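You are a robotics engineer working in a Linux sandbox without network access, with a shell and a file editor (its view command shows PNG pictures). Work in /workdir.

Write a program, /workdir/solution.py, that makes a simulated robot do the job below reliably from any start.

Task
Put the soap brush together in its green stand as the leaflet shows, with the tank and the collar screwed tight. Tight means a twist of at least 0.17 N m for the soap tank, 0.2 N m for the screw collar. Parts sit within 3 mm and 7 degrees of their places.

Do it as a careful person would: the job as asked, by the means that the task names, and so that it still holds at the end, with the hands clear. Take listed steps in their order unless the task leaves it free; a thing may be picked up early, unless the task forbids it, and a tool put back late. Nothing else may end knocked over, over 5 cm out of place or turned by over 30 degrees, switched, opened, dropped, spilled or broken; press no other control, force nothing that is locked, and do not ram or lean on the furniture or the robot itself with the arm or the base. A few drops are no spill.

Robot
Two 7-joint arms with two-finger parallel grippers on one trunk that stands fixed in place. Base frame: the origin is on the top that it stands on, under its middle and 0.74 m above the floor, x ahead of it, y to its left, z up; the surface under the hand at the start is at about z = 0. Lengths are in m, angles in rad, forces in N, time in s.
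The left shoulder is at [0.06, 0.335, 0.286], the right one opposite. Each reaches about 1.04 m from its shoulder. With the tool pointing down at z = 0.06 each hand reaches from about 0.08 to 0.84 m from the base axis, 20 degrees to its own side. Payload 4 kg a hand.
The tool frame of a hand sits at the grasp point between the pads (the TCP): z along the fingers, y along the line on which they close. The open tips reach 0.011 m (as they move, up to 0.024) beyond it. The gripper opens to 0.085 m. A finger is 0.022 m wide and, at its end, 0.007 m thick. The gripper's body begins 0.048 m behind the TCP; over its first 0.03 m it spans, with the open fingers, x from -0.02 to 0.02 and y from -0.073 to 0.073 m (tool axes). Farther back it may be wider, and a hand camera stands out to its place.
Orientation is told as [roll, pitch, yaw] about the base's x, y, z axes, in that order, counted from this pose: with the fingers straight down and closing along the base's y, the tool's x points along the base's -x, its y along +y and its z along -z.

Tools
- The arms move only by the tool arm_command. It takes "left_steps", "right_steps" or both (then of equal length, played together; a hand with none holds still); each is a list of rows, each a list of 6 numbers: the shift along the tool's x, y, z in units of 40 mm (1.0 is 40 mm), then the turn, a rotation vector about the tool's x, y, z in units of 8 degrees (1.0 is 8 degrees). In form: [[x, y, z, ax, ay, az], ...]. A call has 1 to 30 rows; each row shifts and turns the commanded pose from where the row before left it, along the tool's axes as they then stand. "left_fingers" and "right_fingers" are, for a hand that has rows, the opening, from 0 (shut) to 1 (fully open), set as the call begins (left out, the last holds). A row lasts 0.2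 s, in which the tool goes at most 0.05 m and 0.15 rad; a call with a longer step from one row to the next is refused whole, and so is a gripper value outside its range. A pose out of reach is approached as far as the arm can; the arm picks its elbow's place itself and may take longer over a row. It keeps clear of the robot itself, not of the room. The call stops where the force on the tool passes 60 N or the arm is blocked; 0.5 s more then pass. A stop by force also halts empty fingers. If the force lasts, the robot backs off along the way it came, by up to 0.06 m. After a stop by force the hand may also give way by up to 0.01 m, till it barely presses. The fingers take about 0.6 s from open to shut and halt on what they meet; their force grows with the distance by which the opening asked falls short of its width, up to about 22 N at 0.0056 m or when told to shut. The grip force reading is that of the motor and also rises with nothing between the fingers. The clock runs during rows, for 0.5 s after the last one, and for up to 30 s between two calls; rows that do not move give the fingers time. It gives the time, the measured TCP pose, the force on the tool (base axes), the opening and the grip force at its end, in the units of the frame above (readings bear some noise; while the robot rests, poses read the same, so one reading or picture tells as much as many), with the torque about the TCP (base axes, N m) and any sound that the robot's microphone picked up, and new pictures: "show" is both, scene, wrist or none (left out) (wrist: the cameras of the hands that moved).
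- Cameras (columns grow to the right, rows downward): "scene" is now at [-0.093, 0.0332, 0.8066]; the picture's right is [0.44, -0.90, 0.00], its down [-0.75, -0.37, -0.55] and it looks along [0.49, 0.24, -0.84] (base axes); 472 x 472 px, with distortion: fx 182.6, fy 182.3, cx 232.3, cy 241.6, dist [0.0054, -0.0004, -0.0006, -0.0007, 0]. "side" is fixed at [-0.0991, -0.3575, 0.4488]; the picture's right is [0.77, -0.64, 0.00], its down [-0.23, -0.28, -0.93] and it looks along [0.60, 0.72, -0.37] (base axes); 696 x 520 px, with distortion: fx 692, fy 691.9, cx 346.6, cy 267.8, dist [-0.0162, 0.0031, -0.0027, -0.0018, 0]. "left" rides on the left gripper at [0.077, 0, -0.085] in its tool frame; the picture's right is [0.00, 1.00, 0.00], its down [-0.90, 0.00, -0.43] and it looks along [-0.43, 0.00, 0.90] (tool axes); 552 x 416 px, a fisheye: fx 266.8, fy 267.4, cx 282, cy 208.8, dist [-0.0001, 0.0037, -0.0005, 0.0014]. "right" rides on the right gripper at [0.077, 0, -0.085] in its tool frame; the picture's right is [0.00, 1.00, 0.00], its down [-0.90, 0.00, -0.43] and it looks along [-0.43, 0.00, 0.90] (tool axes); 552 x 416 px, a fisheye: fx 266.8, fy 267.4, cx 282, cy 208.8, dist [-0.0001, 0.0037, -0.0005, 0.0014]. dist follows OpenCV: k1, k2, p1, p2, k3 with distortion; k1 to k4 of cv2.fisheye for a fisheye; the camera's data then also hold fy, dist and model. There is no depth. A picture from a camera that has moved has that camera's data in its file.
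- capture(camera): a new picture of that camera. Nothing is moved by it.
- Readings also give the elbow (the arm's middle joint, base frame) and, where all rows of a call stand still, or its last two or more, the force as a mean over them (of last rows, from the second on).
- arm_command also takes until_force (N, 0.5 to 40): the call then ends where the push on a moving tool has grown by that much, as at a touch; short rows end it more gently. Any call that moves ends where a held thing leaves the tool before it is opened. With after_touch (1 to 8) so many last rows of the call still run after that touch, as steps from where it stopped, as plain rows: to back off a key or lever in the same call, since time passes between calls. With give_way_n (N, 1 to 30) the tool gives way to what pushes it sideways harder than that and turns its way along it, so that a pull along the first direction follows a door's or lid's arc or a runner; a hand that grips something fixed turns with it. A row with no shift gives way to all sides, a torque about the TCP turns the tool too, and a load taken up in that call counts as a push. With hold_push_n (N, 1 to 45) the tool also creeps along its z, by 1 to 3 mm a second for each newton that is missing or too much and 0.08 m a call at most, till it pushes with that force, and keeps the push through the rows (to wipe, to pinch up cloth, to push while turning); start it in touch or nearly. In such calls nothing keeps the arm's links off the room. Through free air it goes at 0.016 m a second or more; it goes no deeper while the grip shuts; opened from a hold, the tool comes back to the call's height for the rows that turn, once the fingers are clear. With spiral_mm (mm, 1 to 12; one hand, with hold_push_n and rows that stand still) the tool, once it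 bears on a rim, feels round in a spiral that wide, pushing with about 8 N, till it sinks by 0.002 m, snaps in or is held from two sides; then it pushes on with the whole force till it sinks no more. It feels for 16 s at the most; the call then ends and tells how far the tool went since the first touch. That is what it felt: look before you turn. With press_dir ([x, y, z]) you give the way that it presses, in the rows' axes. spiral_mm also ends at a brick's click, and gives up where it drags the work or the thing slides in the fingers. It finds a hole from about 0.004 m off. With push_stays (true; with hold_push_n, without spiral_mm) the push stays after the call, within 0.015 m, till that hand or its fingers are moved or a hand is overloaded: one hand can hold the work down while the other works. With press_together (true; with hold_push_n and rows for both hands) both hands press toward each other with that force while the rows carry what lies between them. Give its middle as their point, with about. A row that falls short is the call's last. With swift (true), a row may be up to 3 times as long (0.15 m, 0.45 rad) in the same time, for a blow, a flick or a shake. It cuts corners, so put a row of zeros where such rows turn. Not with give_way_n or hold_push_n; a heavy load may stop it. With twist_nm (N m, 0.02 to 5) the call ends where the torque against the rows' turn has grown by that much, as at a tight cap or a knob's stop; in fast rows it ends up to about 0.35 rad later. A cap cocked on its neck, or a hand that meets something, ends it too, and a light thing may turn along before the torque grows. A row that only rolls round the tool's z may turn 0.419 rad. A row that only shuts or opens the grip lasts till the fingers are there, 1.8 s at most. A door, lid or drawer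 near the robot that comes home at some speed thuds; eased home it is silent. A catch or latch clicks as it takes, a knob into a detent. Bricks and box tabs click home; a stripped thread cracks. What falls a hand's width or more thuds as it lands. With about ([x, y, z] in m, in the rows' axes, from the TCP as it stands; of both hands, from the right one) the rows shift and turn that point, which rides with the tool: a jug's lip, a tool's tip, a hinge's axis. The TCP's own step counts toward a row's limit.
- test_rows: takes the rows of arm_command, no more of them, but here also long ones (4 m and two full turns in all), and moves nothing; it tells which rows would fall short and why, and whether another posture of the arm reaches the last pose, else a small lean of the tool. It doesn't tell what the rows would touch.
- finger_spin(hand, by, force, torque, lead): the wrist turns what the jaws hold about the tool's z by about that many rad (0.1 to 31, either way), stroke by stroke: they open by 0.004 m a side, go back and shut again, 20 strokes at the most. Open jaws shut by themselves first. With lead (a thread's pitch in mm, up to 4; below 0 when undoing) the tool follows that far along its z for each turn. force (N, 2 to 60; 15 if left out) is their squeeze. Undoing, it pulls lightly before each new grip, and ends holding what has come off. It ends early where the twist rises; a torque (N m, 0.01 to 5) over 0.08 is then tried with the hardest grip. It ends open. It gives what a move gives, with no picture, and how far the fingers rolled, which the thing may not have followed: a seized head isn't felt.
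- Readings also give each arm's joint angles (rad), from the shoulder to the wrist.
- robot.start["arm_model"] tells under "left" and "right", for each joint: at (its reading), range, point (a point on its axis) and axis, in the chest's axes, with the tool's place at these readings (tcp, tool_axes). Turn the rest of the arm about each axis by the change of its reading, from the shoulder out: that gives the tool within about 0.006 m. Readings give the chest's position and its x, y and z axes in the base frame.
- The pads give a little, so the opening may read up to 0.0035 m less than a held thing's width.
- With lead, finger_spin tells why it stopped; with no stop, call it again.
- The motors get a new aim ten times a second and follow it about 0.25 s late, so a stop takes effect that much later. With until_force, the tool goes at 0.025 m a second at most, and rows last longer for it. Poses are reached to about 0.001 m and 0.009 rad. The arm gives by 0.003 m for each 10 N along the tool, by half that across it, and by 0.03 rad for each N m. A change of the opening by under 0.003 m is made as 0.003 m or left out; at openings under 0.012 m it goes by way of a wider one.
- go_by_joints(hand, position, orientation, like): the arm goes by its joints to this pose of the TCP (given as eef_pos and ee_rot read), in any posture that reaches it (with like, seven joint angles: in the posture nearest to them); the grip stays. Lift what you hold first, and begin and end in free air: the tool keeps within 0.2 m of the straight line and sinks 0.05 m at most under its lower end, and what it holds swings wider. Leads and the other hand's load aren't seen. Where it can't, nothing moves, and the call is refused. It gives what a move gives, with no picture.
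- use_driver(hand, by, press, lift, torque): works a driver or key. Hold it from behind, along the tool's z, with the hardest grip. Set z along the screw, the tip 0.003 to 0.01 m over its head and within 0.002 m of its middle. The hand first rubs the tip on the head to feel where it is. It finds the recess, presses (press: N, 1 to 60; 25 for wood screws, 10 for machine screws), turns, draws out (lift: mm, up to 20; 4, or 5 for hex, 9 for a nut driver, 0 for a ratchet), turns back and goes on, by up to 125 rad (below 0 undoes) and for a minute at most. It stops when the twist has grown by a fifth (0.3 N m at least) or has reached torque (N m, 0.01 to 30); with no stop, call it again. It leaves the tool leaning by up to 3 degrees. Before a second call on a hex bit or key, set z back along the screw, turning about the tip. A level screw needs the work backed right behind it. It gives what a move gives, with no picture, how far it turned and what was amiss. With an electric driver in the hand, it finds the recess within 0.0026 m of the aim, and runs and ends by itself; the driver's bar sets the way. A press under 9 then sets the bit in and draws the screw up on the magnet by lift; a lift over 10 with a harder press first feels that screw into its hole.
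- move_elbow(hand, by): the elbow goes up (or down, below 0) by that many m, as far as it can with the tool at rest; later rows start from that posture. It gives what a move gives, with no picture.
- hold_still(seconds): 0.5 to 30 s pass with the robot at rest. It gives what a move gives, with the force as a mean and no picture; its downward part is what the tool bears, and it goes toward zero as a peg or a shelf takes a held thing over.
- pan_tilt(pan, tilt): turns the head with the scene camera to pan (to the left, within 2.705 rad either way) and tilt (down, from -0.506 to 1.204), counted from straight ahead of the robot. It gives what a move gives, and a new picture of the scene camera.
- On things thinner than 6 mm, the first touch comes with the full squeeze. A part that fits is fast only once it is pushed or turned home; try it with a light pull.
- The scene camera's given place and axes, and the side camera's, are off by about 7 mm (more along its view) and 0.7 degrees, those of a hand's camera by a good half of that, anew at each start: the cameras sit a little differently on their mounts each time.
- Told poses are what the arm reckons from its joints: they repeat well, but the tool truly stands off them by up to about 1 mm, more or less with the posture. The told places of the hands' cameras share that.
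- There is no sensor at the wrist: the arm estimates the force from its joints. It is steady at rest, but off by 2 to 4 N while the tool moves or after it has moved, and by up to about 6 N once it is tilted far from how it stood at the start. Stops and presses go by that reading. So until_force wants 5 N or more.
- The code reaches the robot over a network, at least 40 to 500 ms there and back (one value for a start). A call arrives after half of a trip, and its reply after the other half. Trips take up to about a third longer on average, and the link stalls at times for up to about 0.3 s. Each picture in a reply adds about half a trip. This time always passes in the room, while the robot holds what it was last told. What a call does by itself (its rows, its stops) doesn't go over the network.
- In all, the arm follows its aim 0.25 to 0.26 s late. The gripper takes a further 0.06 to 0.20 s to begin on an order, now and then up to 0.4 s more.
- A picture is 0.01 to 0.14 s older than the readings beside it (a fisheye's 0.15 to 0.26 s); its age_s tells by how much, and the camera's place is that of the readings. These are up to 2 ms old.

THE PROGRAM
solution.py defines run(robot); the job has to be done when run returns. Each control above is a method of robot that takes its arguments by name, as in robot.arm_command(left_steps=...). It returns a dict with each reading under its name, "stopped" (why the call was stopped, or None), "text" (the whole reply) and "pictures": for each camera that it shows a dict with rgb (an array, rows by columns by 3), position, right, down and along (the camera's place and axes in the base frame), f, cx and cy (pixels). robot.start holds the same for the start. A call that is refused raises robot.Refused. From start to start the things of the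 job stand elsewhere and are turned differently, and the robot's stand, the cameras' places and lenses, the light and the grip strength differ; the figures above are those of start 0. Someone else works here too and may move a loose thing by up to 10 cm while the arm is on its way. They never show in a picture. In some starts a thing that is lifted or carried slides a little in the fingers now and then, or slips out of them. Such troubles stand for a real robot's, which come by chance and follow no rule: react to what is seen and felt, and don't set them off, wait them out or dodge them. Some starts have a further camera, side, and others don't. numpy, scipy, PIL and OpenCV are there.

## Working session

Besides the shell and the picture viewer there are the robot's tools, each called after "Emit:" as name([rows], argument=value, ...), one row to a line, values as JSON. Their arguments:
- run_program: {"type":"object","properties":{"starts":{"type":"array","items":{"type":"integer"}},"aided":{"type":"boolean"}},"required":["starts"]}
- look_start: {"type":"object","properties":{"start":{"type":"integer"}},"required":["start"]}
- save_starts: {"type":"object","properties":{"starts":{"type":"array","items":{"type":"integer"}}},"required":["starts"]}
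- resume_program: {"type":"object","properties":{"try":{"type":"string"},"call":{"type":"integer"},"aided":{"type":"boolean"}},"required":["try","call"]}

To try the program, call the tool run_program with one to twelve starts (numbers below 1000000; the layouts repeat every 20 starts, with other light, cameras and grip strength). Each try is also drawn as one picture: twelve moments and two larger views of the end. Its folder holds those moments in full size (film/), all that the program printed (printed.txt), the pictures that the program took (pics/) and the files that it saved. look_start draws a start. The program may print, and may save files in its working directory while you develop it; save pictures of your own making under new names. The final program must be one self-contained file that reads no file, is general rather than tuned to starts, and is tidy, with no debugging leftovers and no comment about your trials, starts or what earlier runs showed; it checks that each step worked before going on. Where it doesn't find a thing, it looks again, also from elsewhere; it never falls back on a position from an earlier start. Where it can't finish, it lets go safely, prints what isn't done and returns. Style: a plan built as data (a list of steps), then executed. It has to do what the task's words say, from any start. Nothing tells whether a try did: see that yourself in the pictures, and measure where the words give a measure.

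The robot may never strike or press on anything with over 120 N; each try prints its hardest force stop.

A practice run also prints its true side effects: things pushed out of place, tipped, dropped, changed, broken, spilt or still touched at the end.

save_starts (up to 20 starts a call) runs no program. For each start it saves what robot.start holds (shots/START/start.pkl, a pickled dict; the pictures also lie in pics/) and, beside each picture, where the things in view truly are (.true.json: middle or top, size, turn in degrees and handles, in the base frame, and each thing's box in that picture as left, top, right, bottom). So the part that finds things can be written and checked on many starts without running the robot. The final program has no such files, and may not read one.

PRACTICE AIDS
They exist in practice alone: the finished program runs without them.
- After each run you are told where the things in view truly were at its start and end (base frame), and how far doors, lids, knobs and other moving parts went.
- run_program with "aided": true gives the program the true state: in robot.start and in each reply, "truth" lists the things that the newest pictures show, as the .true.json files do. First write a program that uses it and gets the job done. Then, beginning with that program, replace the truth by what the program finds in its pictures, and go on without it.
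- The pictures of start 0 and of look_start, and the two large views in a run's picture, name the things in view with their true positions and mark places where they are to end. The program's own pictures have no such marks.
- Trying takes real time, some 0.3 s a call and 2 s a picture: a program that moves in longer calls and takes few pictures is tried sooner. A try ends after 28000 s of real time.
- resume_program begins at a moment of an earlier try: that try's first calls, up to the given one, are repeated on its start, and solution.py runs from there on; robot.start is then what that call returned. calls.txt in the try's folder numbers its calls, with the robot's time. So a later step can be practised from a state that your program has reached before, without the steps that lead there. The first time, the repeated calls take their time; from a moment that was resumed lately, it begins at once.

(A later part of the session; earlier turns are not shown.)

```bash
cd /workdir && wc -l src/*.py solution.py && cat dev/build.sh && cat dev/wrap.py && ls runs | tail -5
```

```text
   182 src/a_geometry.py
   117 src/b_parts.py
   144 src/c_view.py
   150 src/d_edges.py
   158 src/d_find.py
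   242 src/e_motion.py
   252 src/f_plans.py
   405 src/g_job.py
  1744 solution.py
  3394 total
#!/bin/bash
cd /workdir
if [ "$1" = final ]; then cat src/[a-z]_*.py > solution.py; else cat src/[a-z]_*.py dev/recorder.py dev/wrap.py $1 > solution.py; fi
python -c "import ast;ast.parse(open('/workdir/solution.py').read())"; wc -l solution.py; date

_run = run
def run(robot):
    import builtins, traceback
    R = Recorder(robot); g = globals()
    def say(*a): builtins.print(R.n, *a); R.note('PRINT', *a)
    g['print'] = say
    def tagged(name):
        f = getattr(Job, name)
        def call(job, *a):
            R.tag = name + ' ' + ' '.join(x.name for x in a if isinstance(x, Part)); R.note('==', R.tag); R.job = job
            return f(job, *a)
        setattr(Job, name, call)
    for name in ('find', 'review_stack', 'pick', 'insert', 'release', 'set_down', 'seek', 'screw', 'tighten', 'let_go', 'stand_up'):
        if hasattr(Job, name): tagged(name)
    def noted(owner, name, show):
        f = owner[name] if isinstance(owner, dict) else getattr(owner, name)
        def call(*a):
            out = f(*a); R.note('  #', name, show(out, *a)); return out
        owner.__setitem__(name, call) if isinstance(owner, dict) else setattr(owner, name, call)
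    def err(t):
        x = [x for n, x in R.truth.items() if TRUE[n] is t.part]
        return np.round((t.middle - x[0]['centre']) * 1000, 1) if x else np.round(t.middle * 1000)
    noted(g, 'misfit', lambda o, *a: round(o, 3))
    noted(g, 'choose_grasp', lambda o, *a: (o.arm.hand, round(float(o.merit), 3), o.tilt, round(float(o.pick_heading), 2), round(float(o.place_heading), 2)))
    noted(g, 'choose_hold', lambda o, *a: (o.holder.hand, round(float(o.merit), 3), round(float(o.heading), 2), o.holder_posture.round(2).tolist()))
    noted(g, 'choose_lift', lambda o, *a: (o.arm.hand, round(float(o.merit), 3), round(float(o.bearing), 2), o.tilt, round(float(o.end_tilt), 2)))
    noted(g, 'judge_fallen', lambda o, *a: '%s %s l%.0f h%.0f %.2f' % (o[0].part.name, err(o[0]), math.degrees(o[0].lean), math.degrees(o[0].heading), o[1]))
    noted(g, 'search_near', lambda o, *a: o and '%s l%.0f h%.0f' % (err(o), math.degrees(o.lean), math.degrees(o.heading)))
    noted(Job, 'fit_stacked', lambda o, *a: '%s %s %.2f %.2f' % (o[0].part.name, err(o[0]), o[1], o[2]))
    noted(Job, 'sight', lambda o, job, *a: ' '.join('%s%s' % (p.name.split()[-1], err(t)) for p, t in job.things.items()))
    noted(Job, 'check_loose', lambda o, job, view, target=None: target and err(job.things[target]))
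    noted(Job, 'twist', lambda o, job, *a: '%.2f %s' % (o, [round(math.degrees(x)) for x in job.turned.values()]))
    if 'meddle' in g: meddle(R)
    try: _run(R)
    except Exception: say(traceback.format_exc()[-1500:])
    say('t=%.0f wall=%.0f' % (R.last['time_s'], _time.time() - R.t0))
036_start95
036_start96
036_start97
036_start98
036_start99
```

```bash
cd /workdir && cat src/a_geometry.py src/b_parts.py src/c_view.py
```

```text
import math
from collections import Counter, defaultdict
from contextlib import nullcontext, suppress
from dataclasses import dataclass
from functools import cache, cached_property
from itertools import combinations, pairwise, product

import cv2
import numpy as np
from scipy import ndimage
from scipy.optimize import least_squares
from scipy.spatial import ConvexHull
from scipy.spatial.transform import Rotation

MM = 0.001
UP = np.array([0.0, 0.0, 1.0])
HANDS = ("left", "right")
HEADINGS = np.arange(24) * math.pi / 12


class Trouble(Exception):
    """A step cannot be carried out as things stand."""


class Lost(Trouble):
    """Something is not where it was thought to be."""


# ---------------------------------------------------------------- geometry

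ZERO_TOOL = np.diag([-1.0, 1.0, -1.0])
FULL_OPENING = 0.085
UPPER, LINKS = 10, 20       # so many of an arm's spheres stand for its upper arm, and for all but its hand


def axes_from_angles(angles):
    return Rotation.from_euler("xyz", angles).as_matrix() @ ZERO_TOOL


def angles_from_axes(axes):
    return Rotation.from_matrix(axes @ ZERO_TOOL).as_euler("xyz")


def level(heading):
    return np.array([math.cos(heading), math.sin(heading), 0.0])


def tool_axes(heading, tilt=0.0):
    """Fingers down with the camera toward `heading`; `tilt` swings the fingers up toward that side."""
    x = math.cos(tilt) * level(heading) + math.sin(tilt) * UP
    z = math.sin(tilt) * level(heading) - math.cos(tilt) * UP
    return np.column_stack([x, np.cross(z, x), z])


def at(xy, z):
    return np.array([xy[0], xy[1], z], float)


def wrap(angle):
    return (angle + math.pi) % (2 * math.pi) - math.pi


def unit(vectors):
    return vectors / np.maximum(np.linalg.norm(vectors, axis=-1, keepdims=True), 1e-12)


def across_axis(axis, angles):
    """Unit vectors all round an axis."""
    first = unit(np.cross(axis, [1.0, 0.0, 0.0] if abs(axis[0]) < 0.8 else [0.0, 1.0, 0.0]))
    return np.outer(np.cos(angles), first) + np.outer(np.sin(angles), np.cross(axis, first))


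def tip_reach(opening):
    """How far the fingertips stand beyond the TCP; they move on an arc as they close."""
    return math.sqrt(0.0575 ** 2 - (opening / 2 - 0.0057) ** 2) - 0.033


class Kinematics:
    """Forward and inverse kinematics of one arm, from the robot's own model."""

    def __init__(self, start, hand):
        model = start["arm_model"][hand]
        chest, origin = np.array(start["chest axes"], float).T, np.array(start["chest position"], float)
        self.zero, self.limits = np.array(model["at"]), np.array(model["range"])
        self.points = np.array(model["point"]) @ chest.T + origin
        self.axes = np.array(model["axis"]) @ chest.T
        self.axes /= np.linalg.norm(self.axes, axis=1)[:, None]
        self.cross = [np.cross(np.eye(3), axis) for axis in self.axes]
        self.tcp = chest @ np.array(model["tcp"]) + origin
        self.tool = Rotation.from_matrix(chest @ np.array(model["tool_axes"]).T).as_matrix()
        tcp, _, joints, _ = self.forward(np.zeros(7))
        self.shoulder = joints[1]
        self.upper, self.fore, self.hand = np.diff([joints[1, 2], joints[3, 2], joints[5, 2], tcp[2]])

    def forward(self, q):
        """TCP, tool axes, and a point and the axis of every joint."""
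        turn, shift = np.eye(3), np.zeros(3)
        joints, axes = np.zeros((7, 3)), np.zeros((7, 3))
        for i, (angle, k) in enumerate(zip(q - self.zero, self.cross)):
            joints[i], axes[i] = turn @ self.points[i] + shift, turn @ self.axes[i]
            turn = turn @ (np.eye(3) + math.sin(angle) * k + (1 - math.cos(angle)) * k @ k)
            shift = joints[i] - turn @ self.points[i]
        return turn @ self.tcp + shift, turn @ self.tool, joints, axes

    def margin(self, q):
        return min((q - self.limits[:, 0]).min(), (self.limits[:, 1] - q).min())

    def refine(self, position, axes, q):
        """The posture next to q, with the same elbow roll, that gives the pose; None if there is none."""
        q, free = np.array(q, float), [0, 1, 3, 4, 5, 6]
        for _ in range(12):
            tcp, tool, joints, directions = self.forward(q)
            error = np.r_[position - tcp, 0.15 * np.cross(tool.T, axes.T).sum(axis=0)]
            if np.linalg.norm(error) < 2e-4:
                return q
            jacobian = np.vstack([np.cross(directions, tcp - joints).T, 0.3 * directions.T])[:, free]
            step = jacobian.T @ np.linalg.solve(jacobian @ jacobian.T + 2e-5 * np.eye(6), error)
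            q[free] += step * min(1.0, 0.4 / np.abs(step).max())
        return None

    def postures(self, position, axes):
        """Elbow-up postures for a pose, the one with the least wrist roll first."""
        wrist = position - self.hand * axes[:, 2] - self.shoulder
        bend = (wrist @ wrist - self.upper ** 2 - self.fore ** 2) / (2 * self.upper * self.fore)
        if abs(bend) >= 1:
            return []
        q = np.zeros(7)
        q[0] = math.atan2(wrist[1], wrist[0]) * np.sign(self.axes[0, 2])
        q[3] = math.acos(bend)
        q[1] = math.atan2(math.hypot(*wrist[:2]), wrist[2]) - math.atan2(
            self.fore * math.sin(q[3]), self.upper + self.fore * bend)
        _, tool, _, directions = self.forward(q)
        m = tool.T @ axes
        signs = np.sign([directions[4] @ tool[:, 2], directions[5] @ tool[:, 1], directions[6] @ tool[:, 2]])
        roll, pitch = math.atan2(m[1, 2], m[0, 2]), math.acos(np.clip(m[2, 2], -1, 1))
        spin = math.atan2(m[2, 1], -m[2, 0])
        found = []
        for wrist_angles in ([roll, pitch, spin], [roll + math.pi, -pitch, spin + math.pi]):
            q[4:] = wrap(signs * wrist_angles)
            solved = self.refine(position, axes, q) if self.margin(q) > -0.05 else None
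            if solved is not None and self.margin(solved) > 0.03:
                found.append(solved)
        return sorted(found, key=lambda posture: abs(posture[4]))

    def swings(self, position, axes):
        """The elbow-up postures for a pose, and those with the elbow swung to either side."""
        for upright in self.postures(position, axes):
            yield upright
            for swing in (0.3, -0.3):
                posture = upright
                for _ in range(3):
                    posture = self.refine(position, axes, posture + swing * np.eye(7)[2])
                    if posture is None or self.margin(posture) < 0.05:
                        break
                    yield posture


def hand_spheres(opening):
    """Rows of (x, y, z, radius) in the tool frame that cover the gripper and its camera."""
    tip, pad = tip_reach(opening), opening / 2 + 0.004
    half = [(x, pad, tip - back, 0.007) for back in (0.005, 0.016) for x in (-0.005, 0.005)]
    half += [(0, pad + 0.006, tip - 0.034, 0.014), (0, 0.7 * pad + 0.02, -0.042, 0.018),
             (0, 0.044 + 0.12 * opening, -0.065, 0.021), (0, 0.015, -0.07, 0.024), (0, 0.018, -0.098, 0.038)]
    middle = [(0, 0, -0.135, 0.046), (0.077, 0, -0.098, 0.036), (0.055, 0, -0.125, 0.028)]
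    return np.array(half + [(x, -y, z, r) for x, y, z, r in half] + middle)


def link_spheres(joints, tcp):
    """Spheres over an arm from its shoulder down to the gripper's flange."""
    shoulder, elbow, wrist = joints[1::2]
    centres = np.vstack([np.linspace(shoulder, elbow, UPPER, endpoint=False), np.linspace(elbow, wrist, 7),
                         wrist + np.outer([0.15, 0.3, 0.43], tcp - wrist)])
    return np.column_stack([centres, [0.062] * (LINKS - 3) + [0.052] * 3])


def placed(spheres, position, axes):
    return np.column_stack([spheres[:, :3] @ axes.T + position, spheres[:, 3]])


def gap_between(first, second):
    apart = np.linalg.norm(first[:, None, :3] - second[None, :, :3], axis=2)
    return (apart - first[:, None, 3] - second[None, :, 3]).min()


# ---------------------------------------------------------------- the parts

@dataclass(frozen=True, eq=False)
class Part:
    """A turned shape. Its sizes are in mm; heights count from its own foot, `seat` from the table."""

    name: str
    outline: tuple          # half cross-section as (radius, height) corners
    tint: tuple             # its warmth and greenness, less those of the table
    least: float            # a poorer match of this shape and tint is something else
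    seat: float             # height of its foot in the finished brush
    width: float = 0.0      # between the pads when it is held
    tips: float = 0.0       # height of the fingertips when it is held
    guide: float = 0.0      # how far it goes down into or over the part below it
    waist: float = 0.0      # the height at which the fingertips aim when it has fallen over
    leans: tuple = (90, 180)    # how far its axis is off upright when it has fallen over, degrees
    underside: tuple = ()   # a further tint that it shows when it has fallen over
    thread: float = 0.0     # how far it sinks while it is screwed home
    tight: float = 0.0      # the twist that it needs, N m
    grip: float = 0.0       # the opening that is asked for to hold it, m; only a soft part is spared the full squeeze
    give: float = 1.7       # how much less than its width the opening may read when it is held

    @property
    def radius(self):
        return max(r for r, _ in self.outline) * MM

    @property
    def height(self):
        return max(z for _, z in self.outline) * MM

    @property
    def size(self):
        """How high it reaches at most, however it rests."""
        return max(self.height, 2 * self.radius)


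STAND = Part("stand", ((0, 0), (38, 0), (38, 22), (30, 22), (28, 19), (28, 6), (0, 6)),
             tint=(-0.48, 0.15), least=0.2, seat=0)
HEAD = Part("bristle head", ((0, 0), (25.5, 0), (25.5, 22), (27, 22), (27, 28), (19, 30), (19, 38), (8.1, 37.6),
                             (7.7, 28.5), (0, 28.5)),
            tint=(-0.75, -0.13), least=0.3, seat=6, width=53.4, tips=21, guide=16, waist=21,
            underside=(-0.2, -0.015))
VALVE = Part("soap valve", ((0, 0), (7, 0), (7.2, 16), (3.7, 16), (3.8, 24.5), (0, 24.5)),
             tint=(0.5, 0), least=0.11, seat=34, width=13.9, tips=11, guide=10, waist=14, leans=(90,))
SPRING = Part("pump spring", ((5, 0), (6.6, 0), (6.6, 26), (5, 26)),
              tint=(-0.16, -0.015), least=0.16, seat=50, width=12.9, tips=12, guide=8, waist=14, leans=(90,))
PISTON = Part("pump piston", ((7.7, 0), (9.7, 0), (9.7, 12), (5.2, 12.7), (5.3, 27.7), (0, 27.7), (0, 10), (7.7, 10)),
              tint=(-0.2, -0.015), least=0.25, seat=66, width=19.1, tips=2, guide=10, waist=14, leans=(105, 180))
TANK = Part("soap tank", ((21, 0), (26, 0), (26, 41), (16.7, 44), (16.7, 52), (10.5, 52), (10.5, 42), (21, 40)),
            tint=(-0.45, -0.03), least=0.25, seat=34, width=51.6, tips=20, guide=4.4, waist=24, thread=6, tight=0.17)
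BUTTON = Part("pump button", ((0, 0), (16.4, 0), (16.4, 2), (11.2, 2.5), (11.2, 17.6), (8.5, 20.3), (0, 20.3)),
              tint=(-0.05, 0.35), least=0.22, seat=86, width=21, tips=7, guide=7, waist=15, leans=(108, 180),
              grip=0.016, give=8)
COLLAR = Part("screw collar", ((18.7, 0), (22, 0), (22, 14), (12.4, 14), (12.4, 12.5), (18.7, 12.5)),
              tint=(-0.65, -0.13), least=0.3, seat=78, width=43.5, tips=3, guide=4.4, waist=13, thread=6, tight=0.2)
PARTS = (STAND, HEAD, VALVE, SPRING, PISTON, TANK, BUTTON, COLLAR)
PITCH = 3 * MM


@dataclass
class Thing:
    """A part where it is: the middle of its foot, and its axis from foot to top."""

    part: Part
    foot: np.ndarray
    axis: np.ndarray

    @property
    def middle(self):
        return self.foot + self.axis * self.part.height / 2

    @property
    def lean(self):
        return math.acos(np.clip(self.axis[2], -1, 1))

    @property
    def lies(self):
        return abs(self.axis[2]) < 0.9

    @property
    def heading(self):
        return math.atan2(self.axis[1], self.axis[0])

    @property
    def bottom(self):
        """The height of its lowest point."""
        return self.foot[2] + min(z * self.axis[2] - r * math.sin(self.lean) for r, z in self.part.outline) * MM

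    def shifted(self, shift):
        return Thing(self.part, self.foot + shift, self.axis)

    def distance(self, points):
        """From each point to the cylinder that encloses the part."""
        offset = points - self.middle
        along = offset @ self.axis
        across = np.linalg.norm(offset - along[:, None] * self.axis, axis=1)
        gaps = np.stack([across - self.part.radius, np.abs(along) - self.part.height / 2])
        return np.linalg.norm(np.maximum(gaps, 0), axis=0) + np.minimum(gaps.max(axis=0), 0)

    def spheres(self):
        """Rows of (x, y, z, radius) that fill the enclosing cylinder."""
        size = min(self.part.radius, self.part.height / 2, 0.012)
        ring = (self.part.radius - size) * across_axis(self.axis, np.arange(8) * math.pi / 4)
        centres = np.vstack([self.foot + self.axis * z + ring for z in (size, self.part.height - size)])
        return np.column_stack([centres, np.full(len(centres), 1.2 * size)])


def standing(part, xy, z=0.0):
    return Thing(part, at(xy, z), UP)


def resting(part, xy, lean, heading):
    """A part on the table with its middle over a point, its top leaning toward `heading`."""
    thing = Thing(part, np.zeros(3), math.sin(lean) * level(heading) + math.cos(lean) * UP)
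    return thing.shifted(at(xy[:2] - thing.middle[:2], -thing.bottom))


# ---------------------------------------------------------------- pictures

def table_grid(x_range, y_range, step):
    x, y = np.meshgrid(np.arange(*x_range, step), np.arange(*y_range, step), indexing="ij")
    return np.dstack([x, y, np.zeros_like(x)])


def disc(radius):
    return cv2.getStructuringElement(cv2.MORPH_ELLIPSE, (2 * radius + 1, 2 * radius + 1))


class Camera:
    """A hand's camera: its place on the tool as first told, and what has been learnt about it since."""

    def __init__(self, picture, position, axes):
        self.place = axes.T @ (picture["position"] - position)
        self.axes = axes.T @ Rotation.from_matrix(
            np.column_stack([picture["right"], picture["down"], picture["along"]])).as_matrix()
        self.mount = np.zeros(6)            # a shift and a turn in its own axes that correct the place
        self.table = np.zeros((0, 2))       # tints of the table top in its pictures


class View:
    """A picture of a hand's camera, taken at this pose and opening of the tool."""

    def __init__(self, picture, camera, position, axes, opening):
        self.rgb, self.camera = picture["rgb"], camera
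        self.tcp, self.tool, self.opening = position, axes, opening
        self.focal = np.array([picture["f"], picture.get("fy", picture["f"])])
        self.centre = np.array([picture["cx"], picture["cy"]])
        self.dist = np.array(picture["dist"][:4])
        self.size = np.array(self.rgb.shape[1::-1])
        self.remount()
        rows, columns = np.indices(self.rgb.shape[:2])
        self.lens = np.hypot(columns - self.centre[0], rows - self.centre[1]) < 1.05 * self.focal[0]
        self.usable = self.lens & ~self.covered(placed(hand_spheres(opening), position, axes))
        red, green, blue = np.moveaxis(np.log(cv2.GaussianBlur(self.rgb.astype(np.float32), (0, 0), 0.7) + 6), 2, 0)
        self.raw_tints = np.dstack([red - blue, green - (red + blue) / 2])
        pixels = self.project(table_grid((0.12, 0.48), (-0.08, 0.4), 0.02))
        camera.table = np.vstack([camera.table, self.sample(self.raw_tints, pixels)[self.flag(self.usable, pixels)]])

    @cached_property
    def tints(self):
        """Warmth and greenness of each pixel, less those of the table top round it."""
        tints = self.raw_tints - np.median(self.camera.table, axis=0).astype(np.float32)
        warmth, greenness = np.moveaxis(cv2.GaussianBlur(tints, (0, 0), 1.5), 2, 0)
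        bare = ((np.abs(warmth - 0.03) < 0.16) & (np.abs(greenness) < 0.045) & self.usable).astype(np.float32)
        return tints - cv2.blur(tints * bare[..., None], (41, 41)) / (cv2.blur(bare, (41, 41))[..., None] + 0.03)

    @cached_property
    def slopes(self):
        """xx, xy and yy of the colour gradient, in units of the picture's grain."""
        mix = np.array([[0.58, 0.58, 0.58], [1.4, 0, -1.4], [-0.8, 1.6, -0.8]], np.float32)
        image = cv2.GaussianBlur(self.rgb.astype(np.float32) @ mix.T, (0, 0), 0.8)
        dx, dy = cv2.Scharr(image, -1, 1, 0) / 32, cv2.Scharr(image, -1, 0, 1) / 32
        tensor = np.dstack([(dx * dx).sum(axis=2), (dx * dy).sum(axis=2), (dy * dy).sum(axis=2)])
        return tensor / max(np.median(tensor[..., 0] + tensor[..., 2]), 1.0)

    def remount(self):
        camera = self.camera
        self.place = self.tcp + self.tool @ (camera.place + camera.axes @ camera.mount[:3])
        self.axes = self.tool @ camera.axes @ Rotation.from_rotvec(camera.mount[3:]).as_matrix()

    def project(self, points):
        local = (points - self.place) @ self.axes
        across = np.maximum(np.hypot(local[..., 0], local[..., 1]), 1e-9)
        angle = np.arctan2(across, local[..., 2])
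        bent = angle * np.polyval(np.r_[self.dist[::-1], 1.0], np.minimum(angle, 1.5) ** 2)
        return self.centre + self.focal * local[..., :2] * (bent / across)[..., None]

    def worth(self, points):
        """How much this picture can tell about points on the table: more from near by and from above."""
        offset = self.place - points
        reach = np.linalg.norm(offset, axis=-1)
        return np.maximum(offset[..., 2] / reach - 0.45, 0) / reach ** 2

    def covered(self, spheres):
        """The pixels behind these spheres."""
        mask = np.zeros(self.rgb.shape[:2], np.uint8)
        for *centre, radius in spheres:
            offset = centre - self.place
            reach = np.linalg.norm(offset)
            if reach > 1.3 * radius and offset @ self.axes[:, 2] > 0.2 * reach:
                ring = across_axis(offset / reach, np.arange(16) * math.pi / 8) * radius
                cv2.fillConvexPoly(mask, np.round(self.project(centre + ring)).astype(np.int32), 1)
        return mask > 0

    def silhouette(self, thing, margin):
        """The pixels behind a part's enclosing cylinder."""
        ring = across_axis(thing.axis, np.arange(16) * math.pi / 8) * (thing.part.radius + margin)
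        corners = np.vstack([thing.foot + ring, thing.foot + thing.axis * (thing.part.height + margin) + ring])
        mask = np.zeros(self.rgb.shape[:2], np.uint8)
        cv2.fillConvexPoly(mask, cv2.convexHull(np.round(self.project(corners)).astype(np.int32)), 1)
        return mask > 0

    def flag(self, mask, pixels):
        """A mask's value at pixels; False outside the picture."""
        index = np.round(pixels).astype(int)
        inside = ((index >= 0) & (index < self.size)).all(axis=-1)
        index = np.clip(index, 0, self.size - 1)
        return inside & mask[index[..., 1], index[..., 0]]

    def sample(self, image, pixels):
        flat = pixels.reshape(len(pixels), -1, 2).astype(np.float32)
        values = cv2.remap(image, flat, None, cv2.INTER_LINEAR, borderMode=cv2.BORDER_REPLICATE)
        return values.reshape(pixels.shape[:-1] + image.shape[2:])


def bare_table(view, things):
    """The pixels that surely show the wooden top, a green mat, or one of these things on them."""
    warmth, greenness = np.moveaxis(cv2.GaussianBlur(view.tints, (0, 0), 1.0), 2, 0)
    bare = (warmth > -0.09) & (warmth < 0.25) & (np.abs(greenness) < 0.045)
    bare |= (warmth > -0.58) & (warmth < 0) & (greenness > 0.012 - 0.06 * warmth) & (greenness < 0.12)
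    for thing in things:
        bare |= view.silhouette(thing, 0.008)
    bare = cv2.morphologyEx((bare & view.usable).astype(np.uint8), cv2.MORPH_OPEN, disc(8))
    patches, _ = ndimage.label(cv2.erode(bare, disc(2)))
    return (patches > 0) & (np.bincount(patches.ravel()) > 3000)[patches]


class Room:
    """What stands on the table apart from the parts: for each cell, the height at which two pictures see past it."""

    CELL, TALLEST, MAST_FOOT = 0.008, 0.28, 0.14
    X, Y = (-0.2, 0.9), (-0.7, 0.8)

    def __init__(self, views, things):
        ground = table_grid(self.X, self.Y, self.CELL)
        heights = np.full((len(views), *ground.shape[:2]), self.TALLEST)
        for view, lowest in zip(views, heights):
            bare = bare_table(view, things)
            for z in np.arange(0, self.TALLEST, self.CELL)[::-1]:
                lowest[view.flag(bare, view.project(ground + z * UP))] = z
        self.heights = ndimage.grey_closing(ndimage.grey_opening(np.sort(heights, axis=0)[1], size=2), size=3)
        self.heights = np.minimum(self.heights, np.where(np.linalg.norm(ground, axis=2) < 0.1, self.MAST_FOOT, 1))
        solid = self.heights[:, :, None] > np.arange(self.CELL / 2, self.TALLEST + 0.16, self.CELL)
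        self.field = (ndimage.distance_transform_edt(~solid) - ndimage.distance_transform_edt(solid)) * self.CELL
        self.field -= np.sign(self.field) * self.CELL / 2

    def distance(self, points):
        index = (points - [self.X[0], self.Y[0], self.CELL / 2]) / self.CELL
        return ndimage.map_coordinates(self.field, index.T, order=1, mode="nearest")
```

```bash
cd /workdir && cat src/d_edges.py src/d_find.py
```

```text
# ---------------------------------------------------------------- fitting shapes to edges

@cache
def section(part):
    """Which cells of a quarter-millimetre (radius, height) grid lie well inside the part."""
    corners = np.array(part.outline, float)
    corners[corners[:, 0] == 0, 0] = -1
    inside = np.zeros((400, 400), np.uint8)
    cv2.fillPoly(inside, [np.round(corners[:, ::-1] * 4 + [8, 0]).astype(np.int32)], 1)
    return cv2.erode(inside, disc(1)) > 0


def hides(thing, points, eye):
    """Whether the thing stands between each point and the eye."""
    rays = points[:, None] + unit(eye - points)[:, None] * np.geomspace(0.0008, 0.1, 48)[:, None] - thing.foot
    height = rays @ thing.axis
    radius = np.sqrt(np.maximum((rays * rays).sum(axis=2) - height ** 2, 0))
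    cells = np.clip(np.round([radius * 4000, height * 4000 + 8]), 0, 399).astype(int)
    return section(thing.part)[cells[0], cells[1]].any(axis=1)


def edge_marks(thing, view, spacing=2.5):
    """Points, `spacing` pixels apart, and directions along a part's rims and along its contours from this side."""
    eye = view.place - thing.foot
    lift = eye @ thing.axis
    aside = np.linalg.norm(eye - lift * thing.axis)
    toward = unit(eye - lift * thing.axis + 1e-9)
    across = np.cross(thing.axis, toward)
    step = spacing * np.linalg.norm(eye) / view.focal[0]
    corners = np.array(thing.part.outline) * MM
    marks = []      # angle, radius, height, and the direction's share round, outward and upward
    for (r, z), (next_r, next_z) in zip(corners, np.roll(corners, -1, axis=0)):
        if r > 0:
            count = 2 * math.ceil(math.pi * r / step)
            marks += [(angle, r, z, 1, 0, 0) for angle in (np.arange(count) + 0.5) * 2 * math.pi / count]
        out, up = next_r - r, next_z - z
        if r > 0 and up > 0 and abs(up * r + out * (lift - z)) < up * aside:
            angle = math.acos((up * r + out * (lift - z)) / (up * aside))
            count = round(np.linalg.norm(np.cross(unit(eye), out * across + up * thing.axis)) / step)
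            marks += [(side * angle, r + out * t, z + up * t, 0, out, up)
                      for t in (np.arange(count) + 0.5) / max(count, 1) for side in (-1, 1)]
    angle, r, z, round_, out, up = np.array(marks).T[..., None]
    radial = np.cos(angle) * toward + np.sin(angle) * across
    return (thing.foot + r * radial + z * thing.axis,
            unit(round_ * np.cross(thing.axis, radial) + out * radial + up * thing.axis))


def visible_marks(view, thing, around=()):
    """The marks of a part that neither it nor the things around it hide; the tank is clear."""
    points, directions = edge_marks(thing, view)
    for other in (thing, *(other for other in around if other.part is not TANK)):
        seen = ~hides(other, points, view.place)
        points, directions = points[seen], directions[seen]
    return points, directions


class Sketch:
    """Marks on edges that a view should show, as far as they fall within a mask."""

    def __init__(self, view, points, directions, mask):
        self.view = view
        pixels = view.project(points)
        keep = view.flag(mask, pixels)
        self.share = keep.sum() / max(len(keep), 1)
        self.points, self.pixels = points[keep], pixels[keep]
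        along = unit(view.project(self.points + 0.1 * MM * directions[keep]) - self.pixels)
        self.normals = along[:, ::-1] * [1, -1]

    def slopes(self, pixels):
        """The squared slope across and along the edges when the marks stand at these pixels."""
        xx, xy, yy = np.moveaxis(self.view.sample(self.view.slopes, pixels), -1, 0)
        x, y = self.normals.T
        across = np.maximum(xx * x * x + 2 * xy * x * y + yy * y * y, 0)
        return across, xx + yy - across

    def agreement(self, pixels):
        """How well the picture's edges run like the sketch's: about 0 by chance, 1 at best."""
        across, along = self.slopes(pixels)
        return ((across - along) / (across + along + 4)).mean(axis=-1)

    def strength(self, pixels):
        across, along = self.slopes(pixels)
        return np.log1p(across / (4 + along)).mean(axis=-1)

    def flow(self, shifts):
        """How the marks move in the picture for each of these small shifts of their points."""
        return np.array([self.view.project(self.points + shift) - self.pixels for shift in shifts])


def lattice(count, dimensions=2):
    """Whole-number points of a square or cube round the origin."""
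    return np.indices([2 * count + 1] * dimensions).reshape(dimensions, -1).T - count


def align(sketches, flows, reach, weights=None):
    """The mix of flows, each up to `reach`, that best lays sketches on their pictures; and how well they then agree."""
    def rate(measure, mixes):
        return np.average([measure(sketch, sketch.pixels + np.tensordot(mixes, flow, 1))
                           for sketch, flow in zip(sketches, flows)], axis=0, weights=weights)

    steps = 1.5 / np.sqrt(np.square(flows[0]).sum(axis=2).mean(axis=1))
    counts = np.ceil(reach / steps).astype(int)
    mixes = (np.indices(2 * counts + 1).reshape(len(steps), -1).T - counts) * steps
    for finer in (0.4, 0.2, 0.08):
        mixes = mixes[np.argmax(rate(Sketch.strength, mixes))] + lattice(2, len(steps)) * finer * steps
    best = mixes[np.argmax(rate(Sketch.strength, mixes))]
    return best, rate(Sketch.agreement, best[None])[0]


def fit(view, thing, reach, around=()):
    """The thing shifted over the table onto its edges in the picture, and how well they agree; 0 if it isn't in view."""
    if not view.worth(thing.middle) or not view.flag(view.lens, view.project(thing.middle)):
        return thing, 0.0
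    sketch = Sketch(view, *visible_marks(view, thing, around), view.usable)
    if sketch.share < 0.6:
        return thing, 0.0
    shift, agreement = align([sketch], [sketch.flow(np.eye(3)[:2] * MM)], reach / MM)
    return thing.shifted(at(shift, 0) * MM), agreement


def misfit(view, thing):
    """How much better a held part's edges would agree with the picture had it slid or tipped between the pads."""
    points, directions = visible_marks(view, thing)
    closing = view.tool[:, 1]
    between = np.abs((points - view.tcp) @ closing) < view.opening / 2 - 0.3 * MM
    sketch = Sketch(view, points[between], directions[between], view.lens)
    across = np.cross(closing, unit(thing.middle - view.place))
    flows = sketch.flow([across * MM, np.cross(math.radians(1) * closing, sketch.points - thing.middle)])
    mixes = lattice(24) * [0.35, 0.8]
    strengths = sketch.strength(sketch.pixels + np.tensordot(mixes, flows, 1))
    return strengths.max() / strengths[(np.abs(mixes) <= [1.3, 4]).all(axis=1)].max()


FINGER_EDGES = np.array([     # ends of the edges of one open fingertip, in mm in the tool frame
    [(11, 43, 7.1), (11, 49.1, 7.1)], [(11, 44.2, -27.1), (11, 49.1, -27.1)],
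    [(11, 44.2, 5), (11, 44.2, -25)], [(11, 49.1, 5), (11, 49.1, -25)],
    [(7, 42, 8.8), (-7, 42, 8.8)], [(-9.2, 42, 3), (-9.2, 42, -17)]])


def sight_finger(views, side):
    """A point of an open finger, and the pixel at which these pictures of one camera show it."""
    ends = FINGER_EDGES * [1, side, 1] * MM
    points = np.linspace(ends[:, 0], ends[:, 1], 10, axis=1).reshape(-1, 3)
    directions = np.repeat(unit(ends[:, 1] - ends[:, 0]), 10, axis=0)
    sketches = [Sketch(view, view.tcp + points @ view.tool.T, directions @ view.tool.T, view.lens) for view in views]
    offset, agreement = align(sketches, [np.eye(2)[:, None]] * len(views), 24)
    point = sketches[0].points.mean(axis=0)
    return [(views[0], point, views[0].project(point) + offset)] if agreement > 0.4 else []


# ---------------------------------------------------------------- finding the parts

SCAN_STEP = 0.002
TABLE = table_grid((0.05, 0.7), (-0.35, 0.65), SCAN_STEP)
TINT_SCALE = np.array([1, 2.5], np.float32)


def likeness(tints, part, fallen):
    """For each pixel, from 0 to 1: whether it has a tint of the part, and whether it has any but the table's."""
    tints, like = tints * TINT_SCALE, 0.0
    for tint in (part.tint, part.underside) if fallen and part.underside else (part.tint,):
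        wanted = tint * TINT_SCALE
        size = np.linalg.norm(wanted)
        along, off = tints @ wanted / size, np.abs(tints @ [wanted[1], -wanted[0]]) / size
        like = np.maximum(like, np.clip((along / size - 0.25) / 0.45, 0, 1) * np.clip(3.5 - along / size, 0, 1)
                          * np.clip(2 - off / (0.08 + 0.25 * np.abs(along)), 0, 1))
    return like.astype(np.float32), np.clip(np.hypot(along, off) / 0.1 - 0.7, 0, 1).astype(np.float32)


def band(inner, outer):
    """A kernel that averages over a ring."""
    count = math.ceil(outer / SCAN_STEP)
    radius = np.hypot(*np.mgrid[-count:count + 1, -count:count + 1]) * SCAN_STEP
    kernel = ((radius >= inner) & (radius <= outer)).astype(np.float32)
    return kernel / kernel.sum()


def blobs(views, part, ground, fallen):
    """(score, place) for each patch of the part's tint and size with table round it, the likeliest first."""
    core, ring = band(0, 0.85 * part.radius), band(1.25 * part.radius + 0.004, 1.25 * part.radius + 0.012)
    points = ground + ((0.6 * part.height + part.radius) / 2 if fallen else 0.6 * part.height) * UP
    total, weight = 0.0, 1.0
    for view in views:
        pixels = view.project(points)
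        seen = view.flag(view.usable, pixels).astype(np.float32)
        like, foreign = (view.sample(image, pixels) * seen for image in likeness(view.tints, part, fallen))
        core_seen, ring_seen = cv2.filter2D(seen, -1, core), cv2.filter2D(seen, -1, ring)
        inside = cv2.filter2D(like, -1, core) / (core_seen + 1e-3)
        outside = cv2.filter2D(like + foreign, -1, ring) / (2 * ring_seen + 1e-3)
        worth = view.worth(points) * (core_seen > 0.9) * (ring_seen > 0.5)
        total, weight = total + worth * inside * (1 - outside), weight + worth
    scores = total / weight
    peaks = (scores == ndimage.maximum_filter(scores, 9)) & (scores > 0.2)
    return sorted(zip(scores[peaks], ground[peaks]), key=lambda blob: -blob[0])


def overlap(view, thing):
    """From 0 to 1: how well the patch of the part's tint matches its silhouette."""
    round_ = across_axis(thing.axis, np.linspace(0, 2 * math.pi, 21))
    rings = view.project(np.array([thing.foot + (r * round_ + z * thing.axis) * MM for r, z in thing.part.outline]))
    border = 0.012 * view.focal[0] / np.linalg.norm(thing.middle - view.place)
    low = np.clip(rings.min(axis=(0, 1)) - border, 0, view.size - 1).astype(int)
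    high = np.clip(rings.max(axis=(0, 1)) + border, low + 1, view.size).astype(int)
    window = np.s_[low[1]:high[1], low[0]:high[0]]
    shape = np.zeros((high - low)[::-1], np.uint8)
    rings = np.round((rings - low) * 16).astype(np.int32)
    for a, b in zip(rings, np.roll(rings, 1, axis=0)):
        for patch in np.stack([a[:-1], a[1:], b[1:], b[:-1]], axis=1):
            cv2.fillConvexPoly(shape, patch, 1, shift=4)
    near = view.usable[window] & (cv2.distanceTransform(1 - shape, cv2.DIST_L2, 3) < border)
    like = likeness(view.tints[window], thing.part, thing.lean)[0]
    return (like * shape)[near].sum() / (np.maximum(like, shape)[near].sum() + 1)


def nearest_views(views, point):
    worths = [view.worth(point) * view.flag(view.usable, view.project(point)) for view in views]
    return [views[k] for k in np.argsort(worths)[:-5:-1] if worths[k] > 0]


def judge(views, thing, reach):
    """The thing where it best fits the nearest pictures, and how well it does."""
    fits = [(view, *fit(view, thing, reach)) for view in nearest_views(views, thing.middle)]
    fits = [(fitted.foot, agreement * overlap(view, fitted)) for view, fitted, agreement in fits if agreement]
    if not fits:
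        return thing, 0.0
    feet, merits = zip(*fits)
    return Thing(thing.part, np.median(feet, axis=0), thing.axis), np.mean(merits)


def judge_fallen(views, part, place):
    """Like `judge`, for whichever way of resting on the table fits best."""
    def best(place, lean, headings, reach):
        judged = (judge(views, resting(part, place, lean, heading), reach) for heading in headings)
        return max(judged, key=lambda option: option[1])

    options = []
    for lean in np.radians([0, *part.leans]):
        thing, _ = best(place, lean, HEADINGS if 0 < lean < 3 else [0], 0.012)
        for turn in (0.1, 0.04):
            thing, merit = best(thing.middle, lean, thing.heading + turn * np.arange(-1, 2), 0.002)
        options.append((thing, merit))
    return max(options, key=lambda option: option[1])


def apart(a, b):
    return min(a.distance(b.middle[None])[0], b.distance(a.middle[None])[0]) > 0


def candidates(views, part, known, ground, fallen):
    """Those of the `blobs` that are clear of the known things."""
    return [(score, place) for score, place in blobs(views, part, ground, fallen)
            if all(apart(standing(part, place), other) for other in known)]


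def search(views, parts, known, reach, last_seen):
    """Those of the parts that the pictures show standing on the table; in doubt, where they were last seen."""
    def stayed(thing):
        return thing.part in last_seen and np.linalg.norm((thing.middle - last_seen[thing.part].middle)[:2]) < 0.015

    options = []
    for part in parts:
        judged = [(*judge(views, standing(part, place), reach), score)
                  for score, place in candidates(views, part, known, TABLE, False)[:4]]
        options.append([(thing, merit * score * (1 + stayed(thing))) for thing, merit, score in judged]
                       + [(None, part.least)])
    choices = (choice for choice in product(*options)
               if all(apart(a, b) for a, b in combinations([thing for thing, _ in choice if thing], 2)))
    return {thing.part: thing for thing, _ in max(choices, key=lambda choice: sum(m for _, m in choice)) if thing}


def search_near(views, part, known, point):
    """The part, upright or fallen, if close pictures show it round a point of the table."""
    ground = table_grid(*np.add.outer(point[:2], [-0.09, 0.09]), SCAN_STEP)
    judged = [(*judge_fallen(views, part, place), score)
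              for score, place in candidates(views, part, known, ground, True)[:4]]
    options = [(thing, merit * score) for thing, merit, score in judged if all(apart(thing, other) for other in known)]
    return max(options + [(None, 0.6 * part.least)], key=lambda option: option[1])[0]


def calibrate(views, things):
    """Corrects the cameras' mounts till the fingers show where they are and all pictures agree on the things."""
    cameras = list({view.camera: None for view in views})
    fingers = [sight for camera, side in product(cameras, (-1, 1))
               for sight in sight_finger([view for view in views if view.camera is camera], side)]
    fits = [(view, k, *fit(view, thing, 0.005)) for view, (k, thing) in product(views, enumerate(things))]
    sights = [(view, k, view.project(fitted.middle)) for view, k, fitted, agreement in fits if agreement > 0.3]

    def miss(view, point, pixel):
        return (view.project(point) - pixel) / view.focal * np.linalg.norm(point - view.place) / MM

    def misses(unknowns):
        mounts, shifts = np.split(unknowns, [6 * len(cameras)])
        for camera, mount in zip(cameras, mounts.reshape(-1, 6)):
            camera.mount = mount * MM
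        for view in views:
            view.remount()
        middles = [thing.middle + at(shift, 0) * MM for thing, shift in zip(things, shifts.reshape(-1, 2))]
        return np.concatenate([*(miss(*sight) / 0.2 for sight in fingers),
                               *(miss(view, middles[k], pixel) / 0.7 for view, k, pixel in sights),
                               mounts / np.tile([3, 3, 5, 6, 6, 6], len(cameras)), shifts / 20])

    start = np.r_[np.ravel([camera.mount / MM for camera in cameras]), np.zeros(2 * len(things))]
    solved = least_squares(misses, start, loss="soft_l1", f_scale=2).x
    misses(solved)
    for thing, shift in zip(things, solved[6 * len(cameras):].reshape(-1, 2)):
        thing.foot = thing.foot + at(shift, 0) * MM
```

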